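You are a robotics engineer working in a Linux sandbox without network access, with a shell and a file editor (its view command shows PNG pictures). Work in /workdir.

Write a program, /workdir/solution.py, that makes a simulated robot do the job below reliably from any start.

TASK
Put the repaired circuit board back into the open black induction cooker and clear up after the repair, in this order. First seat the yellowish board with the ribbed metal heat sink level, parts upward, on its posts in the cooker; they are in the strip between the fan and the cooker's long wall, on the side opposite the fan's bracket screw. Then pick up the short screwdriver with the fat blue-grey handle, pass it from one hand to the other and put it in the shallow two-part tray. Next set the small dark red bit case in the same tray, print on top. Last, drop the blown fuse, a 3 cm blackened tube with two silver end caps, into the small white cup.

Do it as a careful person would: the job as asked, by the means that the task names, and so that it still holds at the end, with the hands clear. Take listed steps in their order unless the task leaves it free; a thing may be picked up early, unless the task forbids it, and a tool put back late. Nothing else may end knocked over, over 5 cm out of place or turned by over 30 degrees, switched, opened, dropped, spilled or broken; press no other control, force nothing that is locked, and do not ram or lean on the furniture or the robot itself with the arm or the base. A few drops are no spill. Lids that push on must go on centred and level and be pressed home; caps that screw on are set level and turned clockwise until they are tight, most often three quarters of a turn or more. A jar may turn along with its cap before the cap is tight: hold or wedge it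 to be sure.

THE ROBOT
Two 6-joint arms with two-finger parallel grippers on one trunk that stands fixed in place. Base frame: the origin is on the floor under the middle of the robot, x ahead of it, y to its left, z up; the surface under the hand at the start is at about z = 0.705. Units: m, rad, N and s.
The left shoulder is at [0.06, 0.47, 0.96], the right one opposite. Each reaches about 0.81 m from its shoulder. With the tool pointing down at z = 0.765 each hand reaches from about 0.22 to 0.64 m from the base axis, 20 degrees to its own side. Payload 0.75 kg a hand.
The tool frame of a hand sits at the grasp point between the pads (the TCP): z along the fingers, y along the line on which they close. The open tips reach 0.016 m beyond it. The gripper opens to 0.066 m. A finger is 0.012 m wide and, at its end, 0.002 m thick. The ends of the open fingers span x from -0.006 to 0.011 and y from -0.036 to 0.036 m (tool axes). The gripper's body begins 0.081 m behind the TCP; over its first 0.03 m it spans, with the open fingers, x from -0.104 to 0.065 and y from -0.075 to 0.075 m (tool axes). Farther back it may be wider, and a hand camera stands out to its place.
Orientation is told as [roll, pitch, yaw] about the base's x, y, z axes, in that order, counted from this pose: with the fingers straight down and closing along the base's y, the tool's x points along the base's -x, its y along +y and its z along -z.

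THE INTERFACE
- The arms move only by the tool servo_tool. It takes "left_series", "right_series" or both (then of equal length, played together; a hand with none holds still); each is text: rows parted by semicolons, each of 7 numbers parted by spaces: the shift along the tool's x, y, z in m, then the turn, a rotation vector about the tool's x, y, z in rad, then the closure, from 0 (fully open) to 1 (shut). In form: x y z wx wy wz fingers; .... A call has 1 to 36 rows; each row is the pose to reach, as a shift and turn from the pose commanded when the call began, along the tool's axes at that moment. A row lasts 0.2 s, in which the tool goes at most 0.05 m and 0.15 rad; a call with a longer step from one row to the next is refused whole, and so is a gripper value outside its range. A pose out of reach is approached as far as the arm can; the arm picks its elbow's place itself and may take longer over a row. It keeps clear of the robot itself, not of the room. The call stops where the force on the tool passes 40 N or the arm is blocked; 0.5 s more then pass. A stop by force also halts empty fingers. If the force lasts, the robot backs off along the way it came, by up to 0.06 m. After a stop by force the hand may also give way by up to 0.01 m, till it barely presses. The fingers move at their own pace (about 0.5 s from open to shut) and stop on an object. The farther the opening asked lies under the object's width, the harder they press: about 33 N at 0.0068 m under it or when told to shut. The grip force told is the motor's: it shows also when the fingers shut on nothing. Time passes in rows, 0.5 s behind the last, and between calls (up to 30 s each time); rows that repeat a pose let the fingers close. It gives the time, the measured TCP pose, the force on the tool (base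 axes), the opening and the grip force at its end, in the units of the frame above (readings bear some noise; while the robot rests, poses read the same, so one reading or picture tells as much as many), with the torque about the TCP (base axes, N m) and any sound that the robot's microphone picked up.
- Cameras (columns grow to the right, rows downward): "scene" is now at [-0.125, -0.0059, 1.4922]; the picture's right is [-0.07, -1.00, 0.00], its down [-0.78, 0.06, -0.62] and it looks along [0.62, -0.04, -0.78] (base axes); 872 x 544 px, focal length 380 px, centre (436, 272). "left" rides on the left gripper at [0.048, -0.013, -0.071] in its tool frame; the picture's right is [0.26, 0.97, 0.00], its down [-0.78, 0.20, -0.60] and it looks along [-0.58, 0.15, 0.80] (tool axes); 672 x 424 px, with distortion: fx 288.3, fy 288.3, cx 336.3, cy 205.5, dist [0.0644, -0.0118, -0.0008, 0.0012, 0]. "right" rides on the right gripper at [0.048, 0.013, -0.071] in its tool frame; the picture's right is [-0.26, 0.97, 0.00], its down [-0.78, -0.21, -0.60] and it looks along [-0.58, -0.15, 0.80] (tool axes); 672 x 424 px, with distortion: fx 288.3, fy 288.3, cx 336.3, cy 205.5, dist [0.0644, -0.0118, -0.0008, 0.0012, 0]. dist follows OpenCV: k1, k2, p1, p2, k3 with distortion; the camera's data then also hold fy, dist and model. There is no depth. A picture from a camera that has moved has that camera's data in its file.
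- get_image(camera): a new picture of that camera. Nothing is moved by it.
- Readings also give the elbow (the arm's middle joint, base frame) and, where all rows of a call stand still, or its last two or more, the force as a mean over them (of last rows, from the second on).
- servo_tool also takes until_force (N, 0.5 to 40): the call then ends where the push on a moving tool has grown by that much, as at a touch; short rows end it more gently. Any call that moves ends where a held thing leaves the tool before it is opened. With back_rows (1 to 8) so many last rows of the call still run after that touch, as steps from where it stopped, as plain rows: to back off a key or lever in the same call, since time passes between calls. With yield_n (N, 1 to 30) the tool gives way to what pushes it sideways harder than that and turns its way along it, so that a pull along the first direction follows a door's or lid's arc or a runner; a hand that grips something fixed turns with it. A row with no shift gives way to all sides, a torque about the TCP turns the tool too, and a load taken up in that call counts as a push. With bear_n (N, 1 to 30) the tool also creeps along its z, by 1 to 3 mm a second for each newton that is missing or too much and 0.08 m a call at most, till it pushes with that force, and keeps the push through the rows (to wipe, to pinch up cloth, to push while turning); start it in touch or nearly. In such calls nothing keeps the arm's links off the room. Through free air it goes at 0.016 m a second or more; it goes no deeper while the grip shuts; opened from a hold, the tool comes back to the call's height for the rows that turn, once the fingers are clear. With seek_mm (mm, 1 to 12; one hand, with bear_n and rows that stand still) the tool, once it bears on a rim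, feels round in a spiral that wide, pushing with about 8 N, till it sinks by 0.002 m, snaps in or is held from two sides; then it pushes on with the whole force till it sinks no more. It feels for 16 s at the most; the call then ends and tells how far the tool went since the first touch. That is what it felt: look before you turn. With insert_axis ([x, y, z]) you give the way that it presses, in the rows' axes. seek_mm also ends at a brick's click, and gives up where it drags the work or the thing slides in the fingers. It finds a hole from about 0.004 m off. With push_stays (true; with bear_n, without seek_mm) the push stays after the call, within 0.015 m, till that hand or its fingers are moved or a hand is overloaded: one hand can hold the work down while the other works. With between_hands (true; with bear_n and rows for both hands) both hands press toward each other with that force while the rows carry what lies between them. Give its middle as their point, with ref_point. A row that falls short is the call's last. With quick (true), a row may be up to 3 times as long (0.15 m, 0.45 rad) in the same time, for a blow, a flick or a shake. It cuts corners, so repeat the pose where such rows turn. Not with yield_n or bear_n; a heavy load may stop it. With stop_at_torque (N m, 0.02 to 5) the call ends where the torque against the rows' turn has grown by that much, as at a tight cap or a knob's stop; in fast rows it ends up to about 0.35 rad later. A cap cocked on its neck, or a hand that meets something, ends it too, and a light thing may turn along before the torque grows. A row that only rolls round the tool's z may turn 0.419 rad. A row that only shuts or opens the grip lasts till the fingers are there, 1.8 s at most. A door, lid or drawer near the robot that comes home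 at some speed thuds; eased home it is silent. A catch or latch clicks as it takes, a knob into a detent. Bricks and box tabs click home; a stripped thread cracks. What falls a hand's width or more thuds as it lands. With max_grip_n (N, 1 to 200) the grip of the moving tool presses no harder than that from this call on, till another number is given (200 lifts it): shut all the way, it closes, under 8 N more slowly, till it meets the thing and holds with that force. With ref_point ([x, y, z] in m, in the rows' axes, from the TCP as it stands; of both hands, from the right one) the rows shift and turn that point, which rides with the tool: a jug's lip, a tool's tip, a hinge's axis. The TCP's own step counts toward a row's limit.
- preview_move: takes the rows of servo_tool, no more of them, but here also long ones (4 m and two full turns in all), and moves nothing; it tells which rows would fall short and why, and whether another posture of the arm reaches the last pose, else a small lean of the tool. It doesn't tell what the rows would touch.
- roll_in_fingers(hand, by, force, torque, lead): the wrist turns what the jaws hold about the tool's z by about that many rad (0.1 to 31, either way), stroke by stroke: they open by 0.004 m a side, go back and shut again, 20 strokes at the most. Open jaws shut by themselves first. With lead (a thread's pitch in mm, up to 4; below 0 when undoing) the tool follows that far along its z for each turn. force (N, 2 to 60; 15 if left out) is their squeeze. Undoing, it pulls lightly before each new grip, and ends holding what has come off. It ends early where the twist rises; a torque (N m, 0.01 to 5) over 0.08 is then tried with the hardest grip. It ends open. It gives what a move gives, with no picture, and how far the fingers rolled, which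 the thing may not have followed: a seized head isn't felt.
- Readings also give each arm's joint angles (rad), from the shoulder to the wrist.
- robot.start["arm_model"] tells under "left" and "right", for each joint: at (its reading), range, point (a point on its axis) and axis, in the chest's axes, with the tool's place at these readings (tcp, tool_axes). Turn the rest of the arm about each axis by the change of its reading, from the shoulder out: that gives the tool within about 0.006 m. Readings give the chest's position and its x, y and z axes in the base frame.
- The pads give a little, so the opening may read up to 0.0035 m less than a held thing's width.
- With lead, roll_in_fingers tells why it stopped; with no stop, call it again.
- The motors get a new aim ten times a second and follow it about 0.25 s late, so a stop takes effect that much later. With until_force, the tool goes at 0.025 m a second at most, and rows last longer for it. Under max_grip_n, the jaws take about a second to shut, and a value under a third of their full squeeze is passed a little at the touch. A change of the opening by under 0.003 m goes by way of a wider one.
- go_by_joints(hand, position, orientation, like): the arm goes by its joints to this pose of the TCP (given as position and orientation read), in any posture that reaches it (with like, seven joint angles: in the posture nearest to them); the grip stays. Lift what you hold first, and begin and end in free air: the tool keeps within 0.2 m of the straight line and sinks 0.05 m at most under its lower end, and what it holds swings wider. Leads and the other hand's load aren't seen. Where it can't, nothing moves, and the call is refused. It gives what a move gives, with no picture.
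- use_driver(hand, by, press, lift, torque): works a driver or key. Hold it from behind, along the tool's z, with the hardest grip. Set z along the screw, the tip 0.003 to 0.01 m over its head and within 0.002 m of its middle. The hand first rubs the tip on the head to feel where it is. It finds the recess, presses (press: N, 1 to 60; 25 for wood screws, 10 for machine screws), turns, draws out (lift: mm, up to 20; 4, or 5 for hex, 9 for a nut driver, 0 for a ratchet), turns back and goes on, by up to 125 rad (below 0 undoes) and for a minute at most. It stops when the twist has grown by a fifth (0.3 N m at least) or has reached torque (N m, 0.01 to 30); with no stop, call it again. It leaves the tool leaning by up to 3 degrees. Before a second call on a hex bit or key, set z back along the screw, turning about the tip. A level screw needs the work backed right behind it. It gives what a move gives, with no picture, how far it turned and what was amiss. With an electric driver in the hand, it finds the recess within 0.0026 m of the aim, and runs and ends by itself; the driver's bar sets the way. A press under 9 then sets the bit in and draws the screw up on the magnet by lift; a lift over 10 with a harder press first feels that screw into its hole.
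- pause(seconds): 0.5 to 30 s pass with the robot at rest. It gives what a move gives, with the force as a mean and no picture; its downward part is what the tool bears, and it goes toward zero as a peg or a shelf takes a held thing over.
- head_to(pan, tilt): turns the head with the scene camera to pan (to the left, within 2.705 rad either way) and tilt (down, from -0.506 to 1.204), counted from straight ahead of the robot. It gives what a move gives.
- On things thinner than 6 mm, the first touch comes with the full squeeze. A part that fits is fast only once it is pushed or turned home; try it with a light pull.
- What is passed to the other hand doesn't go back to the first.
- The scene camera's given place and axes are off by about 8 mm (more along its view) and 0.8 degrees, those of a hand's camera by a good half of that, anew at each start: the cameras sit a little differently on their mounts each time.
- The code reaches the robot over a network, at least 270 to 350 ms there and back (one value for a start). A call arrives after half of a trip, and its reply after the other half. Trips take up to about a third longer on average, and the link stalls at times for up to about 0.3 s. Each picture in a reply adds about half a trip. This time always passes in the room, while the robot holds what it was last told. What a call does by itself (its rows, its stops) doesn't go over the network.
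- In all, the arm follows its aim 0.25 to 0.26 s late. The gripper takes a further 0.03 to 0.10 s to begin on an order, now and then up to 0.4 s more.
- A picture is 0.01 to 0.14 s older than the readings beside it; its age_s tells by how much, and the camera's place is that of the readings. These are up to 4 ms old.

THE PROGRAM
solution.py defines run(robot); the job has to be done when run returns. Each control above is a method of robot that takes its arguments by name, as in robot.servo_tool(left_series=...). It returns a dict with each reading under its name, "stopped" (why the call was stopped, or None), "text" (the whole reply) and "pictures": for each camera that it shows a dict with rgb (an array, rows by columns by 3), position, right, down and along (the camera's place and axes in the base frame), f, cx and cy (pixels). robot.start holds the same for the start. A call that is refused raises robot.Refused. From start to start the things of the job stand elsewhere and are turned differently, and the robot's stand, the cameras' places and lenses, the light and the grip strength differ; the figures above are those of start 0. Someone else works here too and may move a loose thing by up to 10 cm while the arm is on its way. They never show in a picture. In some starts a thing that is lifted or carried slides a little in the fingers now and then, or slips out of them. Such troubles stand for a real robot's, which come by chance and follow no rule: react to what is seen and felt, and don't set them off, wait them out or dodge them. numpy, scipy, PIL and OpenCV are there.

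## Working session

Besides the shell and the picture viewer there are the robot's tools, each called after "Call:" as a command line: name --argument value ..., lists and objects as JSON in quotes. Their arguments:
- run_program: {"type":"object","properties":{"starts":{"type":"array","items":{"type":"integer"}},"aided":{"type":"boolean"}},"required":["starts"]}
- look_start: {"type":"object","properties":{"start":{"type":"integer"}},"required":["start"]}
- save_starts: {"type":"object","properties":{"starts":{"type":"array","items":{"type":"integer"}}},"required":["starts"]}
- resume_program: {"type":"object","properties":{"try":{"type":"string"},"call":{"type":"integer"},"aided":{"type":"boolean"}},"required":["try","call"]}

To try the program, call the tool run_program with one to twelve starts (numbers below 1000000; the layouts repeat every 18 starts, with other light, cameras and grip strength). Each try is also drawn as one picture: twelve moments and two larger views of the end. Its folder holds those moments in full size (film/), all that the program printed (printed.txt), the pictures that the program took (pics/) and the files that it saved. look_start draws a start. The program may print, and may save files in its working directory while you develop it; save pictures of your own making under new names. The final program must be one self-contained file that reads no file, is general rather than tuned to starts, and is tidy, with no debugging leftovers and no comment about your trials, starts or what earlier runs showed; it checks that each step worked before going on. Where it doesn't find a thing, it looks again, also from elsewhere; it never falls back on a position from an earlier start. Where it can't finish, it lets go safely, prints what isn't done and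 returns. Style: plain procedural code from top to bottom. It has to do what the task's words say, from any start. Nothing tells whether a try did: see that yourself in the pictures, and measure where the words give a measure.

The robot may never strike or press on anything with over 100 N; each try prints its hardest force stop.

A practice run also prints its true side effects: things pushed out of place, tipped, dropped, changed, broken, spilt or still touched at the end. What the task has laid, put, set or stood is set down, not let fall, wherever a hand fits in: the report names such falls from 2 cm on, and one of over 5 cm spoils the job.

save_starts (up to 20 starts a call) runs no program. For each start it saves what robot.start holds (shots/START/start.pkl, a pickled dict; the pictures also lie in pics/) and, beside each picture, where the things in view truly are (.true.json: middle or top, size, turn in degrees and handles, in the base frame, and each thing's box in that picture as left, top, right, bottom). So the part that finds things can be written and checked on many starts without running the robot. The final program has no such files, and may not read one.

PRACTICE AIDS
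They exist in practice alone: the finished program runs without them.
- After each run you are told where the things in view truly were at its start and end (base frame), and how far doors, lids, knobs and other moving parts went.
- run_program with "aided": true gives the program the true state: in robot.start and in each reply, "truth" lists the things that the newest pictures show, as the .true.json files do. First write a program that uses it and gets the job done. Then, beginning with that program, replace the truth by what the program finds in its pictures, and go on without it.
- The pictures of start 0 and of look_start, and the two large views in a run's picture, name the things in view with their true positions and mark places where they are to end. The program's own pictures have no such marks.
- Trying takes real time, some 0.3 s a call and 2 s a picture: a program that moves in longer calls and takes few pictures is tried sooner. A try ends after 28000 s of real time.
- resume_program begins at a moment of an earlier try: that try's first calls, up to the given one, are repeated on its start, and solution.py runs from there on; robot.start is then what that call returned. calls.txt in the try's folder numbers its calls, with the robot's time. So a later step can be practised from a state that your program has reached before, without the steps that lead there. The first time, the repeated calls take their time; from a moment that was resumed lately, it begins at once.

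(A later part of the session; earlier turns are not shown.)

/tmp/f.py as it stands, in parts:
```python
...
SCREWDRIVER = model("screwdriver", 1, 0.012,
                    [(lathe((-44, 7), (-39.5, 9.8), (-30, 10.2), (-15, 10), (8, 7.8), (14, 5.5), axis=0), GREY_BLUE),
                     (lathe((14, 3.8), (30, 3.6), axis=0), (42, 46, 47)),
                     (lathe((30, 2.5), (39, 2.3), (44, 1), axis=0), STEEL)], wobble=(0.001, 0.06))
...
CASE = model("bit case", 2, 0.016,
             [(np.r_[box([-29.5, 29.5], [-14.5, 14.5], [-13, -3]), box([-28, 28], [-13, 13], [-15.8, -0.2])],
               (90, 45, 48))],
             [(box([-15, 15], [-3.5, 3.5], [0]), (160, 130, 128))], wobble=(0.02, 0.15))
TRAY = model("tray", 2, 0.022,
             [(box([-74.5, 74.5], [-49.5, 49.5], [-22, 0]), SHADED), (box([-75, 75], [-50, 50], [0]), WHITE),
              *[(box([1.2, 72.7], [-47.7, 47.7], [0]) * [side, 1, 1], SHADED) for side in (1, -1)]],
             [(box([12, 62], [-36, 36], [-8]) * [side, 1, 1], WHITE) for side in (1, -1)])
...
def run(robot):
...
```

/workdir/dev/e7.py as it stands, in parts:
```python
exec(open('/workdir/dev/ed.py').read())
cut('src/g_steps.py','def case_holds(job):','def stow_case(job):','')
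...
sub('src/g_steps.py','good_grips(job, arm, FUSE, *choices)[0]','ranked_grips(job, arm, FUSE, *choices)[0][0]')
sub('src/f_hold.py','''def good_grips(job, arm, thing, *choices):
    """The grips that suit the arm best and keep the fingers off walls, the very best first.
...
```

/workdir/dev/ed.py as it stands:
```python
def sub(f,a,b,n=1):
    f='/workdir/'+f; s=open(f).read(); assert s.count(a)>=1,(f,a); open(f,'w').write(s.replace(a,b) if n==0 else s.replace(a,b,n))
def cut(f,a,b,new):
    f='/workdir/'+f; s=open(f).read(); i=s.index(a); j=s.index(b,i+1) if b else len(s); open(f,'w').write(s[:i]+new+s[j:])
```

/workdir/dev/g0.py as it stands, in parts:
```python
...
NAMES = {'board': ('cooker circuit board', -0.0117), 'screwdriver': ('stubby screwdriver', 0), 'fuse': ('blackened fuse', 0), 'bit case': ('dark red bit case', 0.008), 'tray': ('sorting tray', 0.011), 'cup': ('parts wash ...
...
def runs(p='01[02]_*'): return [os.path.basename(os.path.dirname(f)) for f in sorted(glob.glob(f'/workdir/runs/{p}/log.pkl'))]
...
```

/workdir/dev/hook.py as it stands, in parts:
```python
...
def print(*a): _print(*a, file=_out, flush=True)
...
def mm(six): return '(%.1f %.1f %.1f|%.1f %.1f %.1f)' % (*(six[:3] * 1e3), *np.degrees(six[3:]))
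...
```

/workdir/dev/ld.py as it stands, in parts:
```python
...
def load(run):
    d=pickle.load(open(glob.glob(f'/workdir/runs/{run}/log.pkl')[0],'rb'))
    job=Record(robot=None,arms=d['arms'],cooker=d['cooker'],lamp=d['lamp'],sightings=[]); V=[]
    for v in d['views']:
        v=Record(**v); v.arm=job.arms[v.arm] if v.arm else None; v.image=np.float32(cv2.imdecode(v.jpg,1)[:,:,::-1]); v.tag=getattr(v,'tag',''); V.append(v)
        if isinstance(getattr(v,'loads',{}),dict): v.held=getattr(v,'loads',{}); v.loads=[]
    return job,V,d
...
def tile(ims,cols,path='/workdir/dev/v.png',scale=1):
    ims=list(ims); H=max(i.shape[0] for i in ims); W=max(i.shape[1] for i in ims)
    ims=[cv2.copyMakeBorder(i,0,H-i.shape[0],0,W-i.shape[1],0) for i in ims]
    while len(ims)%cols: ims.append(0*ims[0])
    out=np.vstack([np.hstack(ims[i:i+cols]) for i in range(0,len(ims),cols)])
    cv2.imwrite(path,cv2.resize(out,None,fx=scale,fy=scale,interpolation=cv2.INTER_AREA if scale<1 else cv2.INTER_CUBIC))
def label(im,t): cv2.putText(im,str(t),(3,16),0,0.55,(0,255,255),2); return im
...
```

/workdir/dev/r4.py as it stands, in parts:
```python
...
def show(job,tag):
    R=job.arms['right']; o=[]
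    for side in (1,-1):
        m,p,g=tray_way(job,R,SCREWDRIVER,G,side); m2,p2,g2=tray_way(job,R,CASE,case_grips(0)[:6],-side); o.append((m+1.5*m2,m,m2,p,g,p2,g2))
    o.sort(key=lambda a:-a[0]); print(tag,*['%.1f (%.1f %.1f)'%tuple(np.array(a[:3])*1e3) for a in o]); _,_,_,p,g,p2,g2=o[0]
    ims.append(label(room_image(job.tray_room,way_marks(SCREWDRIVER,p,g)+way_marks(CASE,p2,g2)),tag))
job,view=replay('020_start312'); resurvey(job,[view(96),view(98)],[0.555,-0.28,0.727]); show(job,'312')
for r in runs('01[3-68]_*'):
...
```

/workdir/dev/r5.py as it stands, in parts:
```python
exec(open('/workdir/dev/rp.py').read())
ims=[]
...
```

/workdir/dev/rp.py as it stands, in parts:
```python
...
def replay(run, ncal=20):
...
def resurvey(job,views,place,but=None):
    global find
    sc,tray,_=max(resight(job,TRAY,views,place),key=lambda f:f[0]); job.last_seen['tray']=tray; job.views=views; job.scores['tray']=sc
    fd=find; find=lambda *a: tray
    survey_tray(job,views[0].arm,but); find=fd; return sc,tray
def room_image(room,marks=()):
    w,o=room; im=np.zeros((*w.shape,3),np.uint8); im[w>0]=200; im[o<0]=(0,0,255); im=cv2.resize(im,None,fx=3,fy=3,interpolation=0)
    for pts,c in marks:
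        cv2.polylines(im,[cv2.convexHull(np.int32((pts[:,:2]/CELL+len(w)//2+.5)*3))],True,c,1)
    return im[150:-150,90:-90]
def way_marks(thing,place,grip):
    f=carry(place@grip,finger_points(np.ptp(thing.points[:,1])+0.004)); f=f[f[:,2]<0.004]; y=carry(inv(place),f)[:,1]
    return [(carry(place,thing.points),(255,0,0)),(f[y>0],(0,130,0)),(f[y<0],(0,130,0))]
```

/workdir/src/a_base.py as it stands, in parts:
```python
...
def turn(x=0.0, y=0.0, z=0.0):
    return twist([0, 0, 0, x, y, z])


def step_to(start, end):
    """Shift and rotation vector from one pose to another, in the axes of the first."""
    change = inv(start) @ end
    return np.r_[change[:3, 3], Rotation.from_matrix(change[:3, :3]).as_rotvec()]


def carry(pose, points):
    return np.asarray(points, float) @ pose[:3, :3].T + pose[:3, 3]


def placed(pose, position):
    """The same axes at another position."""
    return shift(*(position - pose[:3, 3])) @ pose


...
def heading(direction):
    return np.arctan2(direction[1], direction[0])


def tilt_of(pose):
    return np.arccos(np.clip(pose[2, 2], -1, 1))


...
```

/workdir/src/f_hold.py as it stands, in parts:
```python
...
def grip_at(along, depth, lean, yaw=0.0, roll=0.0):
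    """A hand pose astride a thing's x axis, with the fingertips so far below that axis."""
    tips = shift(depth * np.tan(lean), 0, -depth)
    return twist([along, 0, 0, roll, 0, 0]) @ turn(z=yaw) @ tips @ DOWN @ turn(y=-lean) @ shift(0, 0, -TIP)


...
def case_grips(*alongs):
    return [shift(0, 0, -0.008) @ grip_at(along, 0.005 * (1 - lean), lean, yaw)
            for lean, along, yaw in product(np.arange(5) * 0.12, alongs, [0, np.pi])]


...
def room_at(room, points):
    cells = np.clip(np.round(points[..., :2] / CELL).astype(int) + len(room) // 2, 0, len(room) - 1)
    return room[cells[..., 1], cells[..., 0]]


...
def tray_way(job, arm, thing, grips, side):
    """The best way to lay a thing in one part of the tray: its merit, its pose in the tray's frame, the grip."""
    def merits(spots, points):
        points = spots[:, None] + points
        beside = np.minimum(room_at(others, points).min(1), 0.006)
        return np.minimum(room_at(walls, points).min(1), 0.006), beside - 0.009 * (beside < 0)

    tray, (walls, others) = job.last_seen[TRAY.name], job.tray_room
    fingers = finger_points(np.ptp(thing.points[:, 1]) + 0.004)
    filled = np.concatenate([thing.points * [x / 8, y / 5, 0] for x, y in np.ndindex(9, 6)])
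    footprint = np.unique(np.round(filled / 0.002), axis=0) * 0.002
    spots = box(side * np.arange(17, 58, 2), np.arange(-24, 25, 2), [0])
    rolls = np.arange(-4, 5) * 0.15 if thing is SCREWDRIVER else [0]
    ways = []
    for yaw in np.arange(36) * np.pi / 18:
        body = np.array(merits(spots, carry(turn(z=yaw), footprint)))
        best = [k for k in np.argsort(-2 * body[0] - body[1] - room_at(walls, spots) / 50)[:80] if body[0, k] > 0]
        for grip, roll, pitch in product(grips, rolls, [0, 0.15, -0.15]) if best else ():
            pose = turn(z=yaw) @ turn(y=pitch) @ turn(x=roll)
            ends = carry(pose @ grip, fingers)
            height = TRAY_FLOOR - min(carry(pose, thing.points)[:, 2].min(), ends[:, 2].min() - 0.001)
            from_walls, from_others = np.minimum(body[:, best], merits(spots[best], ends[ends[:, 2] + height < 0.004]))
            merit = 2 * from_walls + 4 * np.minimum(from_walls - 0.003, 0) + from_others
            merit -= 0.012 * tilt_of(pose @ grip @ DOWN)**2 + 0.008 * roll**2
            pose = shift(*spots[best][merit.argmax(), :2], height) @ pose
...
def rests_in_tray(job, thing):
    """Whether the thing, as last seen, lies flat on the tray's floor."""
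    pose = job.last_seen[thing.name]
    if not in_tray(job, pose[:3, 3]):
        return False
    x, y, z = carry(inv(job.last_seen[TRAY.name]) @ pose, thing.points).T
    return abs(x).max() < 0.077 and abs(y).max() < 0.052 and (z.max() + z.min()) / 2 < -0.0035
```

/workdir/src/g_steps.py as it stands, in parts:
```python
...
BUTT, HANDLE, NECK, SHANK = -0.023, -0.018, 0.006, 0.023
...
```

```bash
cd /workdir && cat > dev/r6.py <<'EOF'
exec(open('/workdir/dev/g0.py').read())
for r in runs('01[3-8]_*')+runs('02[12]_*'):
    try: d=pickle.load(open(f'/workdir/runs/{r}/log.pkl','rb'))
    except Exception as e: print(r,e); continue
    L=d['last']; o=[r,'L%d'%(int(r.split('start')[1])%18)]
    if 'tray' not in L: continue
    for th in (SCREWDRIVER,CASE):
        if th.name in L:
            x,y,z=carry(inv(L['tray'])@L[th.name],th.points).T
            t=d['truth'].get(NAMES[th.name][0],{})
            P=inv(L['tray'])@L[th.name]
            o.append('| %s mid %.1f true %.1f tilt %.0f/%s slope %.2f'%(th.name[:5],(z.max()+z.min())*500,(t['centre'][2]-0.727)*1e3,np.degrees(tilt_of(P)),t.get('tilt'),P[2,0]))
            if th is SCREWDRIVER:
                tip=carry(P,[0.044,0,0])*1e3; o.append('tip %.0f %.0f %.1f'%tuple(tip))
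    print(*o)
EOF
timeout 500 python dev/r6.py
```

```text
013_start130 L4 | screw mid -8.3 true -10.0 tilt 3/177 slope -0.05 tip 64 42 -11.9 | bit c mid -9.4 true -11.0 tilt 0/0 slope -0.01
013_start134 L8 | screw mid -8.0 true -10.0 tilt 2/135 slope -0.04 tip -24 42 -10.6 | bit c mid -9.9 true -11.0 tilt 1/0 slope 0.01
013_start144 L0 | screw mid -7.1 true -10.0 tilt 3/135 slope -0.05 tip -59 42 -10.9 | bit c mid -7.3 true -9.0 tilt 3/4 slope -0.03
013_start150 L6 | screw mid -3.6 true -9.0 tilt 10/138 slope -0.18 tip 6 36 -15.2 | bit c mid -10.1 true -11.0 tilt 1/0 slope 0.01
014_start119 L11 | screw mid -7.9 true -10.0 tilt 3/135 slope -0.05 tip 17 45 -11.4 | bit c mid -10.0 true -11.0 tilt 2/0 slope -0.01
014_start145 L1 | screw mid -7.0 true -10.0 tilt 3/135 slope -0.06 tip 15 44 -11.0 | bit c mid -10.1 true -11.0 tilt 1/0 slope -0.02
014_start146 L2 | screw mid -6.9 true -10.0 tilt 3/135 slope -0.05 tip 64 -43 -10.2 | bit c mid -8.5 true -11.0 tilt 2/0 slope 0.03
014_start147 L3 | screw mid -7.2 true -10.0 tilt 3/135 slope -0.05 tip 64 -41 -10.7 | bit c mid -9.0 true -11.0 tilt 0/0 slope 0.00
014_start149 L5 | screw mid -7.9 true -10.0 tilt 3/135 slope -0.05 tip 11 -39 -11.3 | bit c mid -9.6 true -11.0 tilt 0/0 slope -0.01
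014_start151 L7 | screw mid -6.9 true -10.0 tilt 3/135 slope -0.06 tip 18 41 -11.1 | bit c mid -9.8 true -11.0 tilt 1/0 slope -0.01
014_start154 L10 | screw mid -6.7 true -10.0 tilt 3/135 slope -0.05 tip 6 -42 -10.5 | bit c mid -10.8 true -11.0 tilt 1/0 slope -0.00
014_start161 L17 | screw mid -7.5 true -10.0 tilt 3/135 slope -0.05 tip -10 -41 -11.3 | bit c mid -10.3 true -11.0 tilt 1/0 slope -0.00
015_start162 L0 | screw mid -7.0 true -10.0 tilt 4/3 slope -0.06 tip 58 40 -11.3 | bit c mid -10.4 true -11.0 tilt 1/0 slope -0.01
015_start163 L1 | screw mid -7.3 true -10.0 tilt 3/177 slope -0.05 tip 8 46 -11.1 | bit c mid -9.9 true -11.0 tilt 1/0 slope -0.00
015_start164 L2 | screw mid -12.8 true -10.0 tilt 1/3 slope 0.02 tip -101 427 -11.6 | bit c mid -9.8 true -11.0 tilt 1/0 slope 0.01
015_start166 L4 | screw mid -7.7 true -10.0 tilt 4/90 slope -0.06 tip 60 -42 -12.2 | bit c mid -10.6 true -11.0 tilt 0/0 slope 0.00
015_start168 L6 | screw mid -6.9 true -10.0 tilt 4/135 slope -0.06 tip 32 -42 -11.4 | bit c mid -9.9 true -11.0 tilt 1/0 slope -0.01
015_start170 L8 | screw mid -6.1 true -10.0 tilt 3/135 slope -0.06 tip -63 38 -10.3 | bit c mid -10.3 true -11.0 tilt 1/0 slope 0.01
015_start171 L9 | screw mid -5.8 true -10.0 tilt 7/90 slope -0.11 tip 57 -41 -13.6 | bit c mid -10.4 true -11.0 tilt 1/0 slope -0.01
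015_start175 L13 | screw mid -8.5 true -10.0 tilt 0/177 slope -0.00 tip -168 124 -8.6 | bit c mid -9.9 true -11.0 tilt 0/0 slope -0.00
016_start180 L0 | screw mid -6.9 true -10.0 tilt 4/135 slope -0.07 tip 32 -48 -11.6 | bit c mid -10.2 true -11.0 tilt 0/0 slope 0.01
016_start183 L3 | screw mid -8.0 true -10.0 tilt 2/135 slope -0.04 tip 60 -44 -10.7 | bit c mid -9.8 true -11.0 tilt 1/0 slope 0.01
016_start185 L5 | screw mid -7.8 true -10.0 tilt 3/135 slope -0.05 tip -60 -41 -11.0 | bit c mid -9.9 true -11.0 tilt 0/0 slope 0.00
016_start187 L7 | screw mid -7.2 true -10.0 tilt 3/135 slope -0.05 tip -61 45 -10.9 | bit c mid -11.0 true -11.0 tilt 0/0 slope 0.00
016_start190 L10 | screw mid -6.9 true -10.0 tilt 2/135 slope 0.04 tip 6 -44 -4.0 | bit c mid -10.2 true -11.0 tilt 1/0 slope -0.01
016_start191 L11 | screw mid -7.9 true -10.0 tilt 4/135 slope -0.07 tip 18 43 -13.0 | bit c mid -10.3 true -11.0 tilt 1/0 slope -0.01
016_start195 L15 | screw mid -7.3 true -10.0 tilt 3/135 slope -0.05 tip 17 -46 -11.1 | bit c mid -9.6 true -11.0 tilt 0/0 slope -0.00
016_start197 L17 | screw mid -7.0 true -10.0 tilt 3/135 slope -0.06 tip -15 -42 -11.1 | bit c mid -11.8 true -11.0 tilt 0/0 slope -0.00
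017_start181 L1 | screw mid -7.0 true -7.0 tilt 4/90 slope -0.06 tip 4 40 -11.2 | bit c mid -8.0 true -14.0 tilt 1/0 slope -0.02
017_start182 L2 | screw mid -6.8 true -10.0 tilt 3/90 slope -0.04 tip 16 45 -9.7 | bit c mid -10.2 true -11.0 tilt 1/0 slope 0.00
017_start184 L4 | screw mid -8.1 true -10.0 tilt 1/90 slope -0.01 tip 63 -46 -9.1 | bit c mid -8.8 true -11.0 tilt 1/0 slope 0.01
017_start186 L6 | screw mid -9.4 true -5.0 tilt 0/178 slope 0.00 tip -178 -67 -9.1 | bit c mid -10.3 true -11.0 tilt 1/0 slope 0.01
017_start188 L8 | screw mid -9.6 true -718.0 tilt 0/90 slope 0.00 tip -167 -169 -9.5 | bit c mid -9.6 true -11.0 tilt 1/0 slope 0.00
017_start189 L9 | screw mid -8.0 true -10.0 tilt 1/135 slope -0.02 tip 70 -47 -9.7 | bit c mid -9.0 true -11.0 tilt 1/0 slope 0.01
017_start192 L12 | screw mid -7.8 true -10.0 tilt 2/45 slope -0.04 tip 24 -40 -10.7 | bit c mid -10.4 true -11.0 tilt 1/0 slope 0.01
017_start194 L14 | screw mid -7.2 true -10.0 tilt 3/90 slope -0.05 tip -68 45 -10.6 | bit c mid -7.3 true -2.0 tilt 2/19 slope -0.03
018_start200 L2 | screw mid -6.3 true -10.0 tilt 3/135 slope -0.06 tip 55 42 -10.3 | bit c mid -10.1 true -11.0 tilt 1/0 slope -0.01
018_start202 L4 | screw mid -7.4 true -10.0 tilt 3/90 slope -0.06 tip 62 -43 -11.3 | bit c mid -9.6 true -11.0 tilt 1/0 slope -0.01
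018_start204 L6 | screw mid -7.3 true -10.0 tilt 3/135 slope -0.05 tip 30 -41 -10.6 | bit c mid -11.4 true -11.0 tilt 2/0 slope -0.03
018_start206 L8 | screw mid -7.0 true -10.0 tilt 3/135 slope -0.05 tip -68 38 -10.7 | bit c mid -10.0 true -11.0 tilt 0/0 slope 0.00
018_start208 L10 | screw mid -7.2 true -10.0 tilt 3/135 slope -0.05 tip 8 -41 -10.4 | bit c mid -9.9 true -11.0 tilt 1/0 slope -0.01
018_start210 L12 | screw mid -7.7 true -10.0 tilt 2/135 slope -0.04 tip 18 -42 -10.6 | bit c mid -9.7 true -11.0 tilt 1/0 slope -0.02
018_start212 L14 | screw mid -7.4 true -10.0 tilt 3/135 slope -0.05 tip -60 43 -11.1 | bit c mid -10.2 true -11.0 tilt 1/0 slope 0.00
018_start216 L0 | screw mid -7.5 true -10.0 tilt 3/90 slope -0.05 tip 29 -43 -10.9 | bit c mid -10.1 true -11.0 tilt 1/0 slope -0.01
022_start217 L1 | screw mid -6.4 true -4.0 tilt 7/90 slope 0.12 tip 6 47 1.8 | bit c mid -10.5 true -11.0 tilt 1/0 slope -0.01
022_start220 L4 | screw mid -4.3 true -10.0 tilt 3/90 slope 0.04 tip 53 -45 -1.2 | bit c mid -11.2 true -14.0 tilt 1/0 slope 0.01
022_start222 L6 | screw mid -7.1 true -10.0 tilt 3/135 slope -0.05 tip 10 -43 -10.3 | bit c mid -11.4 true -11.0 tilt 2/0 slope 0.04
022_start238 L4 | screw mid -8.5 true -10.0 tilt 2/90 slope -0.04 tip 61 -44 -11.0 | bit c mid -9.7 true -11.0 tilt 1/0 slope 0.01
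022_start256 L4 | screw mid -7.5 true -10.0 tilt 4/135 slope -0.06 tip 69 -41 -12.0 | bit c mid -9.5 true -11.0 tilt 1/0 slope 0.00
```

```bash
cd /workdir && cat > dev/r7.py <<'EOF'
exec(open('/workdir/dev/g0.py').read())
A=[]
for r in runs('01[3-68]_*')+runs('02[12]_*'):
    d=pickle.load(open(f'/workdir/runs/{r}/log.pkl','rb'))
    L=d['last']; o=[r,'L%d'%(int(r.split('start')[1])%18)]
    if 'tray' not in L or 'screwdriver' not in L: continue
    n=[n for n in d['notes'] if n[0]=='place' and n[1]=='screwdriver']
    P=inv(L['tray'])@L['screwdriver']
    if abs(P[0,3])>0.07: continue
    def gaps(P):
        x,y,z=carry(P,SCREWDRIVER.points).T; s=np.sign(P[0,3]); g=np.minimum.reduce([0.0475-abs(y),0.0725-s*x,s*x-0.0015])*1e3
        t=SCREWDRIVER.points[:,0]>0.02
        return g[t].min(),g[~t].min()
    o.append('final tip %.1f butt %.1f'%gaps(P)); A.append(gaps(P))
    if n:
        pl=[e for e in n[-1] if isinstance(e,np.ndarray) and e.shape==(4,4)]
        if pl: o.append('plan tip %.1f butt %.1f'%gaps(pl[0])); o.append(mm(step_to(placed(turn(z=heading(pl[0][:3,0])),pl[0][:3,3]),placed(turn(z=heading(P[:3,0])),P[:3,3]))) if 0 else str((step_to(placed(turn(z=heading(pl[0][:3,0])),pl[0][:3,3]),placed(turn(z=heading(P[:3,0])),P[:3,3]))*[1e3,1e3,1e3,57,57,57])[[0,1,5]]))
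    print(*o)
print(np.mean(A,0),np.std(A,0))
EOF
timeout 500 python dev/r7.py
```

```text
013_start130 L4 final tip 4.7 butt 3.8 plan tip 3.8 butt 5.8 [-1.48 -0.57  3.11]
013_start134 L8 final tip 4.9 butt 5.2 plan tip 3.8 butt 5.8 [-1.55  2.09 -1.07]
013_start144 L0 final tip 5.1 butt 7.8 plan tip 6.9 butt 7.9 [-0.42 -4.05 -0.48]
013_start150 L6 final tip 3.8 butt 6.1 plan tip 6.6 butt 7.9 [-1.46  3.11  1.93]
014_start119 L11 final tip 2.1 butt 8.4 plan tip 4.9 butt 9.3 [ 0.7  -2.81 -2.35]
014_start145 L1 final tip 2.9 butt 8.2 plan tip 4.9 butt 9.9 [-0.14 -3.89 -0.6 ]
014_start146 L2 final tip 3.6 butt 9.8 plan tip 4.9 butt 9.9 [ 0.65  0.07 -2.35]
014_start147 L3 final tip 5.9 butt 6.2 plan tip 6.6 butt 7.9 [ 0.79  2.53 -4.79]
014_start149 L5 final tip 8.1 butt 6.4 plan tip 6.6 butt 7.9 [-2.12  0.85  0.64]
014_start151 L7 final tip 6.1 butt 7.0 plan tip 4.9 butt 9.9 [-4.41 -3.27 -2.87]
014_start154 L10 final tip 3.8 butt 3.5 plan tip 3.5 butt 3.8 [ 0.59 -1.44  2.59]
014_start161 L17 final tip 5.9 butt 7.7 plan tip 6.6 butt 7.9 [ 0.67  0.62 -2.15]
015_start162 L0 final tip 7.1 butt 4.7 plan tip 8.9 butt 5.9 [ 0.91  2.87 -1.03]
015_start163 L1 final tip 1.2 butt 11.7 plan tip 4.6 butt 9.9 [ 2.93 -4.3   2.45]
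015_start166 L4 final tip 5.6 butt 2.9 plan tip 3.8 butt 5.8 [-2.18  1.22 -3.42]
015_start168 L6 final tip 5.6 butt 1.1 plan tip 3.8 butt 3.0 [-2.08  2.69  0.37]
015_start170 L8 final tip 8.4 butt 4.7 plan tip 6.6 butt 5.9 [-1.27 -0.36 -1.15]
015_start171 L9 final tip 6.0 butt -1.8 plan tip 4.9 butt 9.9 [  3.69  18.7  -34.88]
016_start180 L0 final tip -0.2 butt 7.2 plan tip 3.5 butt 3.5 [ 4.21  5.63 -9.13]
016_start183 L3 final tip 3.0 butt 5.6 plan tip 4.9 butt 9.9 [ 0.21 -5.27  2.41]
016_start185 L5 final tip 5.6 butt 7.0 plan tip 6.9 butt 7.3 [ 1.48  0.66 -0.79]
016_start187 L7 final tip 2.2 butt 10.5 plan tip 4.9 butt 9.9 [ 1.45 -2.25 -0.89]
016_start190 L10 final tip 3.2 butt 3.8 plan tip 4.0 butt 3.0 [ 1.69 -4.29 -1.16]
016_start191 L11 final tip 3.9 butt 6.3 plan tip 4.9 butt 9.3 [-1.66 -3.72 -1.96]
016_start195 L15 final tip 0.9 butt 10.2 plan tip 4.9 butt 9.9 [0.83 3.98 3.76]
016_start197 L17 final tip 5.0 butt 5.9 plan tip 4.9 butt 9.9 [-1.78 -4.26  1.6 ]
018_start200 L2 final tip 5.3 butt 4.5 plan tip 3.8 butt 5.8 [-1.61  0.41  0.01]
018_start202 L4 final tip 3.8 butt 5.3 plan tip 3.8 butt 5.8 [ 0.24  1.55 -1.47]
018_start204 L6 final tip 6.1 butt 0.6 plan tip 3.8 butt 3.0 [-2.61  2.61 -1.6 ]
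018_start206 L8 final tip 4.0 butt 8.5 plan tip 6.6 butt 5.9 [ 1.67 -0.24  3.18]
018_start208 L10 final tip 5.6 butt 0.9 plan tip 4.4 butt 3.1 [-1.6  -2.88 -0.49]
018_start210 L12 final tip 5.1 butt 7.4 plan tip 6.9 butt 7.9 [-0.77  3.24  2.59]
018_start212 L14 final tip 4.4 butt 8.8 plan tip 4.9 butt 9.9 [-1.   -2.57 -0.37]
018_start216 L0 final tip 4.2 butt 2.9 plan tip 3.5 butt 3.5 [ -0.06   4.49 -10.49]
022_start217 L1 final tip -0.4 butt 11.7 plan tip 4.9 butt 9.9 [ 7.51 -1.45  4.18]
022_start220 L4 final tip 2.5 butt 4.5 plan tip 3.8 butt 5.8 [-0.94 -1.12 -9.99]
022_start222 L6 final tip 4.3 butt 3.0 plan tip 4.4 butt 3.1 [ 0.28 -1.72 -2.17]
022_start238 L4 final tip 2.8 butt 5.7 plan tip 3.8 butt 5.8 [ 0.68  0.88 -3.  ]
022_start256 L4 final tip 2.6 butt 4.5 plan tip 3.8 butt 5.8 [0.42 5.95 1.71]
[4.22 5.85] [1.97 2.99]
```

```bash
cd /workdir && cat > dev/r8.py <<'EOF'
exec(open('/workdir/dev/rp.py').read())
G=[grip_at(BUTT, 0.009, 0.15 * k) for k in range(4)]; ims=[]
def gaps(P):
    x,y,z=carry(P,SCREWDRIVER.points).T; s=np.sign(P[0,3]); g=np.minimum.reduce([0.0475-abs(y),0.0725-s*x,s*x-0.0015])*1e3
    t=SCREWDRIVER.points[:,0]>0.02
    return g[t].min(),g[~t].min()
def show(job,tag):
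    R=job.arms['right']; o=[]
    for side in (1,-1):
        m,p,g=tray_way(job,R,SCREWDRIVER,G,side); m2,p2,g2=tray_way(job,R,CASE,case_grips(0)[:6],-side); o.append((m+1.5*m2,m,m2,p,g,p2,g2))
    o.sort(key=lambda a:-a[0]); _,_,_,p,g,p2,g2=o[0]
    print(tag,*['%.1f (%.1f %.1f)'%tuple(np.array(a[:3])*1e3) for a in o],'tip %.1f butt %.1f'%gaps(p),(p[:2,3]*1e3).round(),'%.0f'%np.degrees(heading(p[:3,0])),(p2[:2,3]*1e3).round(),'%.0f'%np.degrees(heading(p2[:3,0])))
    ims.append(label(room_image(job.tray_room,way_marks(SCREWDRIVER,p,g)+way_marks(CASE,p2,g2)),tag))
job,view=replay('020_start312'); resurvey(job,[view(96),view(98)],[0.555,-0.28,0.727]); show(job,'312')
for r in runs('01[468]_*')+runs('022_*'):
    job,V,d=load(r); s=int(r.split('start')[1]); n=[n for n in d['notes'] if n[0]=='place']
    if not n: continue
    job.tray_room=n[0][2]; job.last_seen=d['last']; job.seated=True; t=time.time(); show(job,'%d L%d'%(s,s%18))
print(time.time()-t)
tile(ims,8,scale=0.4)
EOF
timeout 280 python dev/r8.py > dev/r8_a.txt; cat > dev/e8.py <<'EOF'
exec(open('/workdir/dev/ed.py').read())
sub('src/f_hold.py','''        points = spots[:, None] + points
        beside = np.minimum(room_at(others, points).min(1), 0.006)
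        return np.minimum(room_at(walls, points).min(1), 0.006), beside - 0.009 * (beside < 0)

    tray, (walls, others) = job.last_seen[TRAY.name], job.tray_room
''','''        within, beside = [room_at(room, spots[:, None] + points).min(1) for room in job.tray_room]
        return np.minimum(within, 0.006) + within / 30, np.minimum(beside, 0.006) - 0.009 * (beside < 0)

    tray = job.last_seen[TRAY.name]
''')
sub('src/f_hold.py','np.argsort(-2 * body[0] - body[1] - room_at(walls, spots) / 50)[:80]','np.argsort(-2 * body[0] - body[1])[:80]')
sub('src/f_hold.py','''    """Whether the thing, as last seen, lies flat on the tray's floor."""''','''    """Whether the thing, as last seen, lies down in the tray, with neither end up on a wall."""''')
sub('src/f_hold.py','''    return abs(x).max() < 0.077 and abs(y).max() < 0.052 and (z.max() + z.min()) / 2 < -0.0035
''','''    ends = [z[thing.points[:, 0] * end > 0.9 * thing.points[:, 0].max()].mean() for end in (1, -1)]
    return abs(x).max() < 0.077 and abs(y).max() < 0.052 and np.mean(ends) < -0.0035 and max(ends) < 0
''')
EOF
python dev/e8.py; timeout 280 python dev/r8.py > dev/r8_b.txt; paste -d'\n' dev/r8_a.txt dev/r8_b.txt
```

```text
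(no output)
```

```bash
cd /workdir && cat dev/r8_a.txt dev/r8_b.txt; cat dev/rp.py; (timeout 100 python -u dev/r8.py; echo rc $?)
```

```text
"""replay of an unaided run's pictures"""
exec(open('/workdir/dev/g0.py').read())
import json
def replay(run, ncal=20):
    s=int(run.split('start')[1]); bot=Record(start=pickle.load(open(f'/workdir/shots/{s}/start.pkl','rb')))
    job=set_up(bot); P={}
    for f in sorted(glob.glob(f'/workdir/runs/{run}/pics/*.png')):
        n,c=os.path.basename(f)[:-4].split('_'); n=int(n)
        if n: P[n]=(c,{**json.load(open(f[:-3]+'json')),'rgb':cv2.imread(f)[:,:,::-1]})
    def view(n,opening=0.066,load=None):
        c,p=P[n]; p={k:(np.array(v) if isinstance(v,list) else v) for k,v in p.items()}
        for a in job.arms.values(): a.q=joint_angles(a,shift(0.25,0.34*a.side,0.96)@DOWN); a.opening=0.066; a.load=None
        arm=job.arms.get(c)
        if arm: arm.q=joint_angles(arm,camera_pose(p)@inv(arm.mount)); arm.opening=opening; arm.load=load
        bot.get_image=lambda camera:{'pictures':{c:p}}
        return take_view(job,arm)
    ns=sorted(P); job.scene=view(ns[0])
    _,ck=fits_near(job, COOKER, [job.scene], shift(0.45, 0.05, BOSS_HEIGHT), 0.2, swing=0.7)[0]
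    job.lamp = fits_near(job, LAMP, [job.scene], shift(0.7, -0.1, LAMP.level), 0.25)[0][1][:3, 3]
    begin_calibration(job,shift(*ck[:2, 3], BOSS_HEIGHT) @ turn(z=heading(ck[:3, 0])))
    V=[view(n) for n in ns[1:17]]
    for h in SIDES:
        for ls in (14,6): m=[calibrate(job,v,ls) for v in V if v.arm.name==h]
    job.lamp = job.lamp + (job.cooker - job.rough_cooker)[:3, 3]; job.seated=True
    return job,view
def resight(job,thing,views,place):
    it=iter(views); global look_at
    la=look_at; look_at=lambda *a,**k: next(it)
    try: return sight(job,views[0].arm,thing,np.array(place),[0,0])
    finally: look_at=la
def resurvey(job,views,place,but=None):
    global find
    sc,tray,_=max(resight(job,TRAY,views,place),key=lambda f:f[0]); job.last_seen['tray']=tray; job.views=views; job.scores['tray']=sc
    fd=find; find=lambda *a: tray
    survey_tray(job,views[0].arm,but); find=fd; return sc,tray
def room_image(room,marks=()):
    w,o=room; im=np.zeros((*w.shape,3),np.uint8); im[w>0]=200; im[o<0]=(0,0,255); im=cv2.resize(im,None,fx=3,fy=3,interpolation=0)
    for pts,c in marks:
        cv2.polylines(im,[cv2.convexHull(np.int32((pts[:,:2]/CELL+len(w)//2+.5)*3))],True,c,1)
    return im[150:-150,90:-90]
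def way_marks(thing,place,grip):
    f=carry(place@grip,finger_points(np.ptp(thing.points[:,1])+0.004)); f=f[f[:,2]<0.004]; y=carry(inv(place),f)[:,1]
    return [(carry(place,thing.points),(255,0,0)),(f[y>0],(0,130,0)),(f[y<0],(0,130,0))]
312 36.3 (5.1 20.8) 26.8 (20.8 4.0) tip 4.4 butt 3.1 [21.  0.] -100 [-37.   0.] 90
119 L11 49.3 (17.9 20.9) 36.0 (14.5 14.3) tip 4.9 butt 9.9 [33.  4.] 120 [-37.  16.] 0
145 L1 50.2 (19.6 20.4) 49.8 (20.5 19.5) tip 4.9 butt 9.9 [33.  4.] 120 [-37.  -8.] 50
146 L2 51.7 (19.6 21.4) 47.0 (16.5 20.3) tip 6.6 butt 7.9 [43. -2.] -60 [-37.   8.] 90
rc 124
```

```bash
cd /workdir && ps aux --sort=-%cpu | head -5; cat > dev/t1.py <<'EOF'
exec(open('/workdir/dev/rp.py').read())
G=[grip_at(BUTT, 0.009, 0.15 * k) for k in range(4)]
t=time.time(); job,V,d=load('014_start145'); print(time.time()-t)
n=[n for n in d['notes'] if n[0]=='place']; job.tray_room=n[0][2]; job.last_seen=d['last']; job.seated=True
import cProfile
cProfile.run("tray_way(job,job.arms['right'],SCREWDRIVER,G,1)",sort='tottime',filename='/tmp/p')
import pstats; pstats.Stats('/tmp/p').sort_stats('tottime').print_stats(6)
EOF
timeout 100 python dev/t1.py | tail -16
```

```text
USER       PID %CPU %MEM    VSZ   RSS TTY      STAT START   TIME COMMAND
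root         1  0.6  0.3  68260 13808 ?        S<Ll Dec21   4:12 /process_api --firecracker-init --addr 0.0.0.0:2024 --max-ws-buffer-size 32768 --block-local-connections --log-vsock-port 5002 --control-vsock-port 5001 --listen-vsock-port 2024 --tcp-readiness-only --auth-required
root      7818  0.4  0.0      0     0 ?        I    02:38   0:11 [kdamond.0]
Tue Dec 22 03:17:10 2026    /tmp/p

         290957 function calls (290949 primitive calls) in 4.618 seconds

   Ordered by: internal time
   List reduced from 154 to 6 due to restriction <6>

   ncalls  tottime  percall  cumtime  percall filename:lineno(function)
     1980    1.655    0.001    3.259    0.002 <string>:1194(merits)
     3960    1.077    0.000    1.535    0.000 <string>:1174(room_at)
        1    0.449    0.449    4.616    4.616 <string>:1192(tray_way)
     3961    0.181    0.000    0.181    0.000 {method 'round' of 'numpy.ndarray' objects}
    11715    0.144    0.000    0.144    0.000 {Rodrigues}
```

```bash
cd /workdir && sed -i "s/runs('01\[468\]_\*')+runs('022_\*')/runs(sys.argv[1])/; s/^tile(ims,8,scale=0.4)/tile(ims,5,path='\/workdir\/dev\/v'+sys.argv[2]+'.png',scale=0.5)/" dev/r8.py && (timeout 560 python -u dev/r8.py '01[48]_*' a > dev/r8_a.txt & timeout 560 python -u dev/r8.py '0[12][62]_start[12][0-9][0-9]' b > dev/r8_b.txt; wait); cat dev/r8_a.txt dev/r8_b.txt
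```

```text
312 36.3 (5.1 20.8) 26.8 (20.8 4.0) tip 4.4 butt 3.1 [21.  0.] -100 [-37.   0.] 90
119 L11 49.3 (17.9 20.9) 36.0 (14.5 14.3) tip 4.9 butt 9.9 [33.  4.] 120 [-37.  16.] 0
145 L1 50.2 (19.6 20.4) 49.8 (20.5 19.5) tip 4.9 butt 9.9 [33.  4.] 120 [-37.  -8.] 50
146 L2 51.7 (19.6 21.4) 47.0 (16.5 20.3) tip 6.6 butt 7.9 [43. -2.] -60 [-37.   8.] 90
147 L3 52.3 (20.2 21.4) 49.1 (19.0 20.0) tip 6.6 butt 7.9 [43. -2.] -60 [-37.   4.] 90
149 L5 50.3 (19.6 20.5) 50.0 (20.5 19.7) tip 4.6 butt 9.9 [-29.  -4.] -60 [35.  4.] 70
151 L7 50.5 (19.6 20.6) 49.4 (20.4 19.4) tip 4.9 butt 9.9 [33.  4.] 120 [-35.  -4.] 70
154 L10 43.2 (11.1 21.4) 27.6 (21.1 4.3) tip 3.5 butt 3.8 [21.  0.] -110 [-37.   0.] 90
161 L17 50.2 (19.9 20.2) 50.0 (20.1 19.9) tip 6.6 butt 7.9 [-31.  -2.] -60 [35.  4.] 70
200 L2 47.6 (16.2 20.9) 36.6 (15.7 14.0) tip 3.8 butt 5.8 [51.  2.] 70 [-37.   2.] 0
202 L4 41.9 (13.3 19.1) -1481.5 (18.5 -1000.0) tip 3.8 butt 5.8 [51. -2.] -70 [-37.   4.] -50
204 L6 41.4 (9.5 21.3) 27.3 (21.1 4.1) tip 3.8 butt 3.0 [29.  0.] -90 [-37.   0.] 90
206 L8 51.3 (20.2 20.7) 50.9 (20.6 20.2) tip 4.9 butt 9.9 [33.  4.] 120 [-37.   0.] 90
208 L10 34.7 (3.6 20.7) 26.3 (20.8 3.7) tip 4.4 butt 3.1 [19.  0.] -100 [-37.   0.] 90
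210 L12 49.7 (18.3 20.9) 49.1 (20.8 18.9) tip 6.6 butt 7.9 [31. -2.] -120 [-37.  10.] 0
212 L14 50.8 (20.4 20.2) 47.3 (16.2 20.7) tip 6.6 butt 7.9 [-43.   2.] 120 [37. -2.] 90
216 L0 35.2 (4.6 20.4) 25.4 (20.5 3.3) tip 3.5 butt 3.5 [33.  0.] -90 [-37.  -8.] 50
12.480991840362549
312 36.3 (5.1 20.8) 26.8 (20.8 4.0) tip 4.4 butt 3.1 [21.  0.] -100 [-37.   0.] 90
108 L0 33.4 (2.3 20.8) 18.8 (14.6 2.8) tip 6.6 butt 7.9 [31.  2.] 120 [-37.   0.] -90
112 L4 18.7 (2.0 11.2) -1491.6 (8.4 -1000.0) tip 3.8 butt 5.8 [49.  2.] 70 [-37.  10.] 0
114 L6 34.6 (2.9 21.2) 26.4 (20.7 3.9) tip 6.6 butt 7.9 [31.  2.] 120 [-37.   0.] 90
116 L8 45.6 (14.6 20.7) 42.4 (11.4 20.7) tip 3.8 butt 5.8 [-37.   2.] 110 [37.  0.] 90
119 L11 41.9 (11.1 20.6) 25.3 (4.7 13.7) tip 3.8 butt 5.8 [41.  2.] 70 [-37.   6.] 80
125 L17 45.1 (15.6 19.6) 43.5 (13.8 19.8) tip 4.9 butt 9.9 [41. -4.] -60 [-41.  10.] 90
180 L0 34.9 (3.8 20.7) 26.3 (20.8 3.7) tip 3.5 butt 3.5 [33.  0.] -90 [-37.   0.] 90
183 L3 49.3 (18.5 20.5) 39.6 (18.6 14.0) tip 4.6 butt 9.9 [45. -4.] -60 [-35.   4.] 110
185 L5 49.0 (19.6 19.6) 42.3 (19.6 15.1) tip 4.9 butt 9.9 [-41.  -4.] -120 [35.  4.] 70
187 L7 50.0 (20.5 19.6) 49.0 (18.0 20.7) tip 6.6 butt 7.9 [-43.   2.] 120 [37.  0.] 90
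190 L10 39.4 (7.5 21.3) 27.1 (20.9 4.1) tip 3.5 butt 3.5 [33.  0.] -90 [-37.   0.] 90
191 L11 49.9 (18.2 21.1) 42.8 (14.5 18.9) tip 6.9 butt 7.9 [35.  2.] 120 [-35.   4.] 70
195 L15 50.5 (18.5 21.3) 50.2 (21.1 19.4) tip 4.9 butt 9.9 [31. -4.] -120 [-37.   0.] 90
197 L17 48.8 (19.4 19.6) 41.7 (19.6 14.8) tip 4.9 butt 9.9 [-33.  -4.] -60 [35.  4.] 70
217 L1 48.4 (19.1 19.5) 41.2 (19.5 14.4) tip 4.9 butt 9.9 [31.  4.] 120 [-35.   0.] 70
220 L4 41.8 (13.4 19.0) -1481.3 (18.7 -1000.0) tip 3.8 butt 5.8 [51. -2.] -70 [-37.  10.] 0
222 L6 35.3 (4.2 20.7) 26.6 (20.8 3.8) tip 4.4 butt 3.1 [21.  0.] -100 [-37.   0.] 90
238 L4 39.5 (11.3 18.8) -1481.5 (18.5 -1000.0) tip 3.8 butt 5.8 [51.  2.] 70 [-37.  16.] 180
256 L4 42.4 (13.3 19.4) -1481.3 (18.7 -1000.0) tip 3.8 butt 5.8 [51. -2.] -70 [-37.  10.] -50
12.828734636306763
```

```bash
cd /workdir && python - <<'EOF'
exec(open('/workdir/dev/ed.py').read())
sub('src/f_hold.py','np.argsort(-2 * body[0] - body[1])[:80]','np.argsort(-2 * body[0] - body[1] + abs(spots[:, 1]) / 100)[:80]')
EOF
awk 'length>120{print FILENAME": "FNR}' src/*.py; cat > dev/r9.py <<'EOF'
exec(open('/workdir/dev/g0.py').read())
for r in runs('01[3-68]_*')+runs('02[12]_*'):
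    d=pickle.load(open(f'/workdir/runs/{r}/log.pkl','rb'))
    L=d['last']; o=[r[-3:]]
    if 'tray' not in L: continue
    job=Record(last_seen=L)
    for th in (SCREWDRIVER,CASE):
        if th.name in L:
            x,y,z=carry(inv(L['tray'])@L[th.name],th.points).T
            ends = [z[th.points[:, 0] * end > 0.9 * th.points[:, 0].max()].mean()*1e3 for end in (1, -1)]
            o.append('%s %.0f %.0f'%('ok' if rests_in_tray(job,th) else 'NO',*ends))
    print(*o,end=' | ')
EOF
timeout 400 python dev/r9.py
```

```text
130 ok -12 -7 ok -10 -9 | 134 ok -11 -7 ok -10 -10 | 144 ok -11 -6 ok -8 -7 | 150 NO -15 0 ok -10 -10 | 119 ok -11 -7 ok -10 -10 | 145 ok -11 -6 ok -11 -10 | 146 ok -10 -6 ok -8 -9 | 147 ok -11 -6 ok -9 -9 | 149 ok -11 -7 ok -10 -9 | 151 ok -11 -6 ok -10 -10 | 154 ok -11 -6 ok -11 -11 | 161 ok -11 -7 ok -10 -10 | 162 ok -11 -6 ok -11 -10 | 163 ok -11 -6 ok -10 -10 | 164 NO -12 -13 ok -10 -10 | 166 ok -12 -7 ok -11 -11 | 168 ok -11 -6 ok -10 -10 | 170 ok -10 -5 ok -10 -11 | 171 ok -14 -4 ok -11 -10 | 175 NO -9 -8 ok -10 -10 | 180 ok -12 -6 ok -10 -10 | 183 ok -11 -7 ok -10 -10 | 185 ok -11 -7 ok -10 -10 | 187 ok -11 -6 ok -11 -11 | 190 ok -4 -8 ok -11 -10 | 191 ok -13 -7 ok -11 -10 | 195 ok -11 -6 ok -10 -10 | 197 ok -11 -6 ok -12 -12 | 200 ok -10 -5 ok -10 -10 | 202 ok -11 -6 ok -10 -9 | 204 ok -11 -6 ok -12 -11 | 206 ok -11 -6 ok -10 -10 | 208 ok -10 -6 ok -10 -10 | 210 ok -11 -7 ok -10 -9 | 212 ok -11 -6 ok -10 -10 | 216 ok -11 -7 ok -10 -10 | 217 NO 2 -9 ok -11 -10 | 220 NO -1 -5 NO -11 -11 | 222 ok -10 -6 ok -10 -12 | 238 ok -11 -8 ok -9 -10 | 256 ok -12 -6 ok -10 -10 | 
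```

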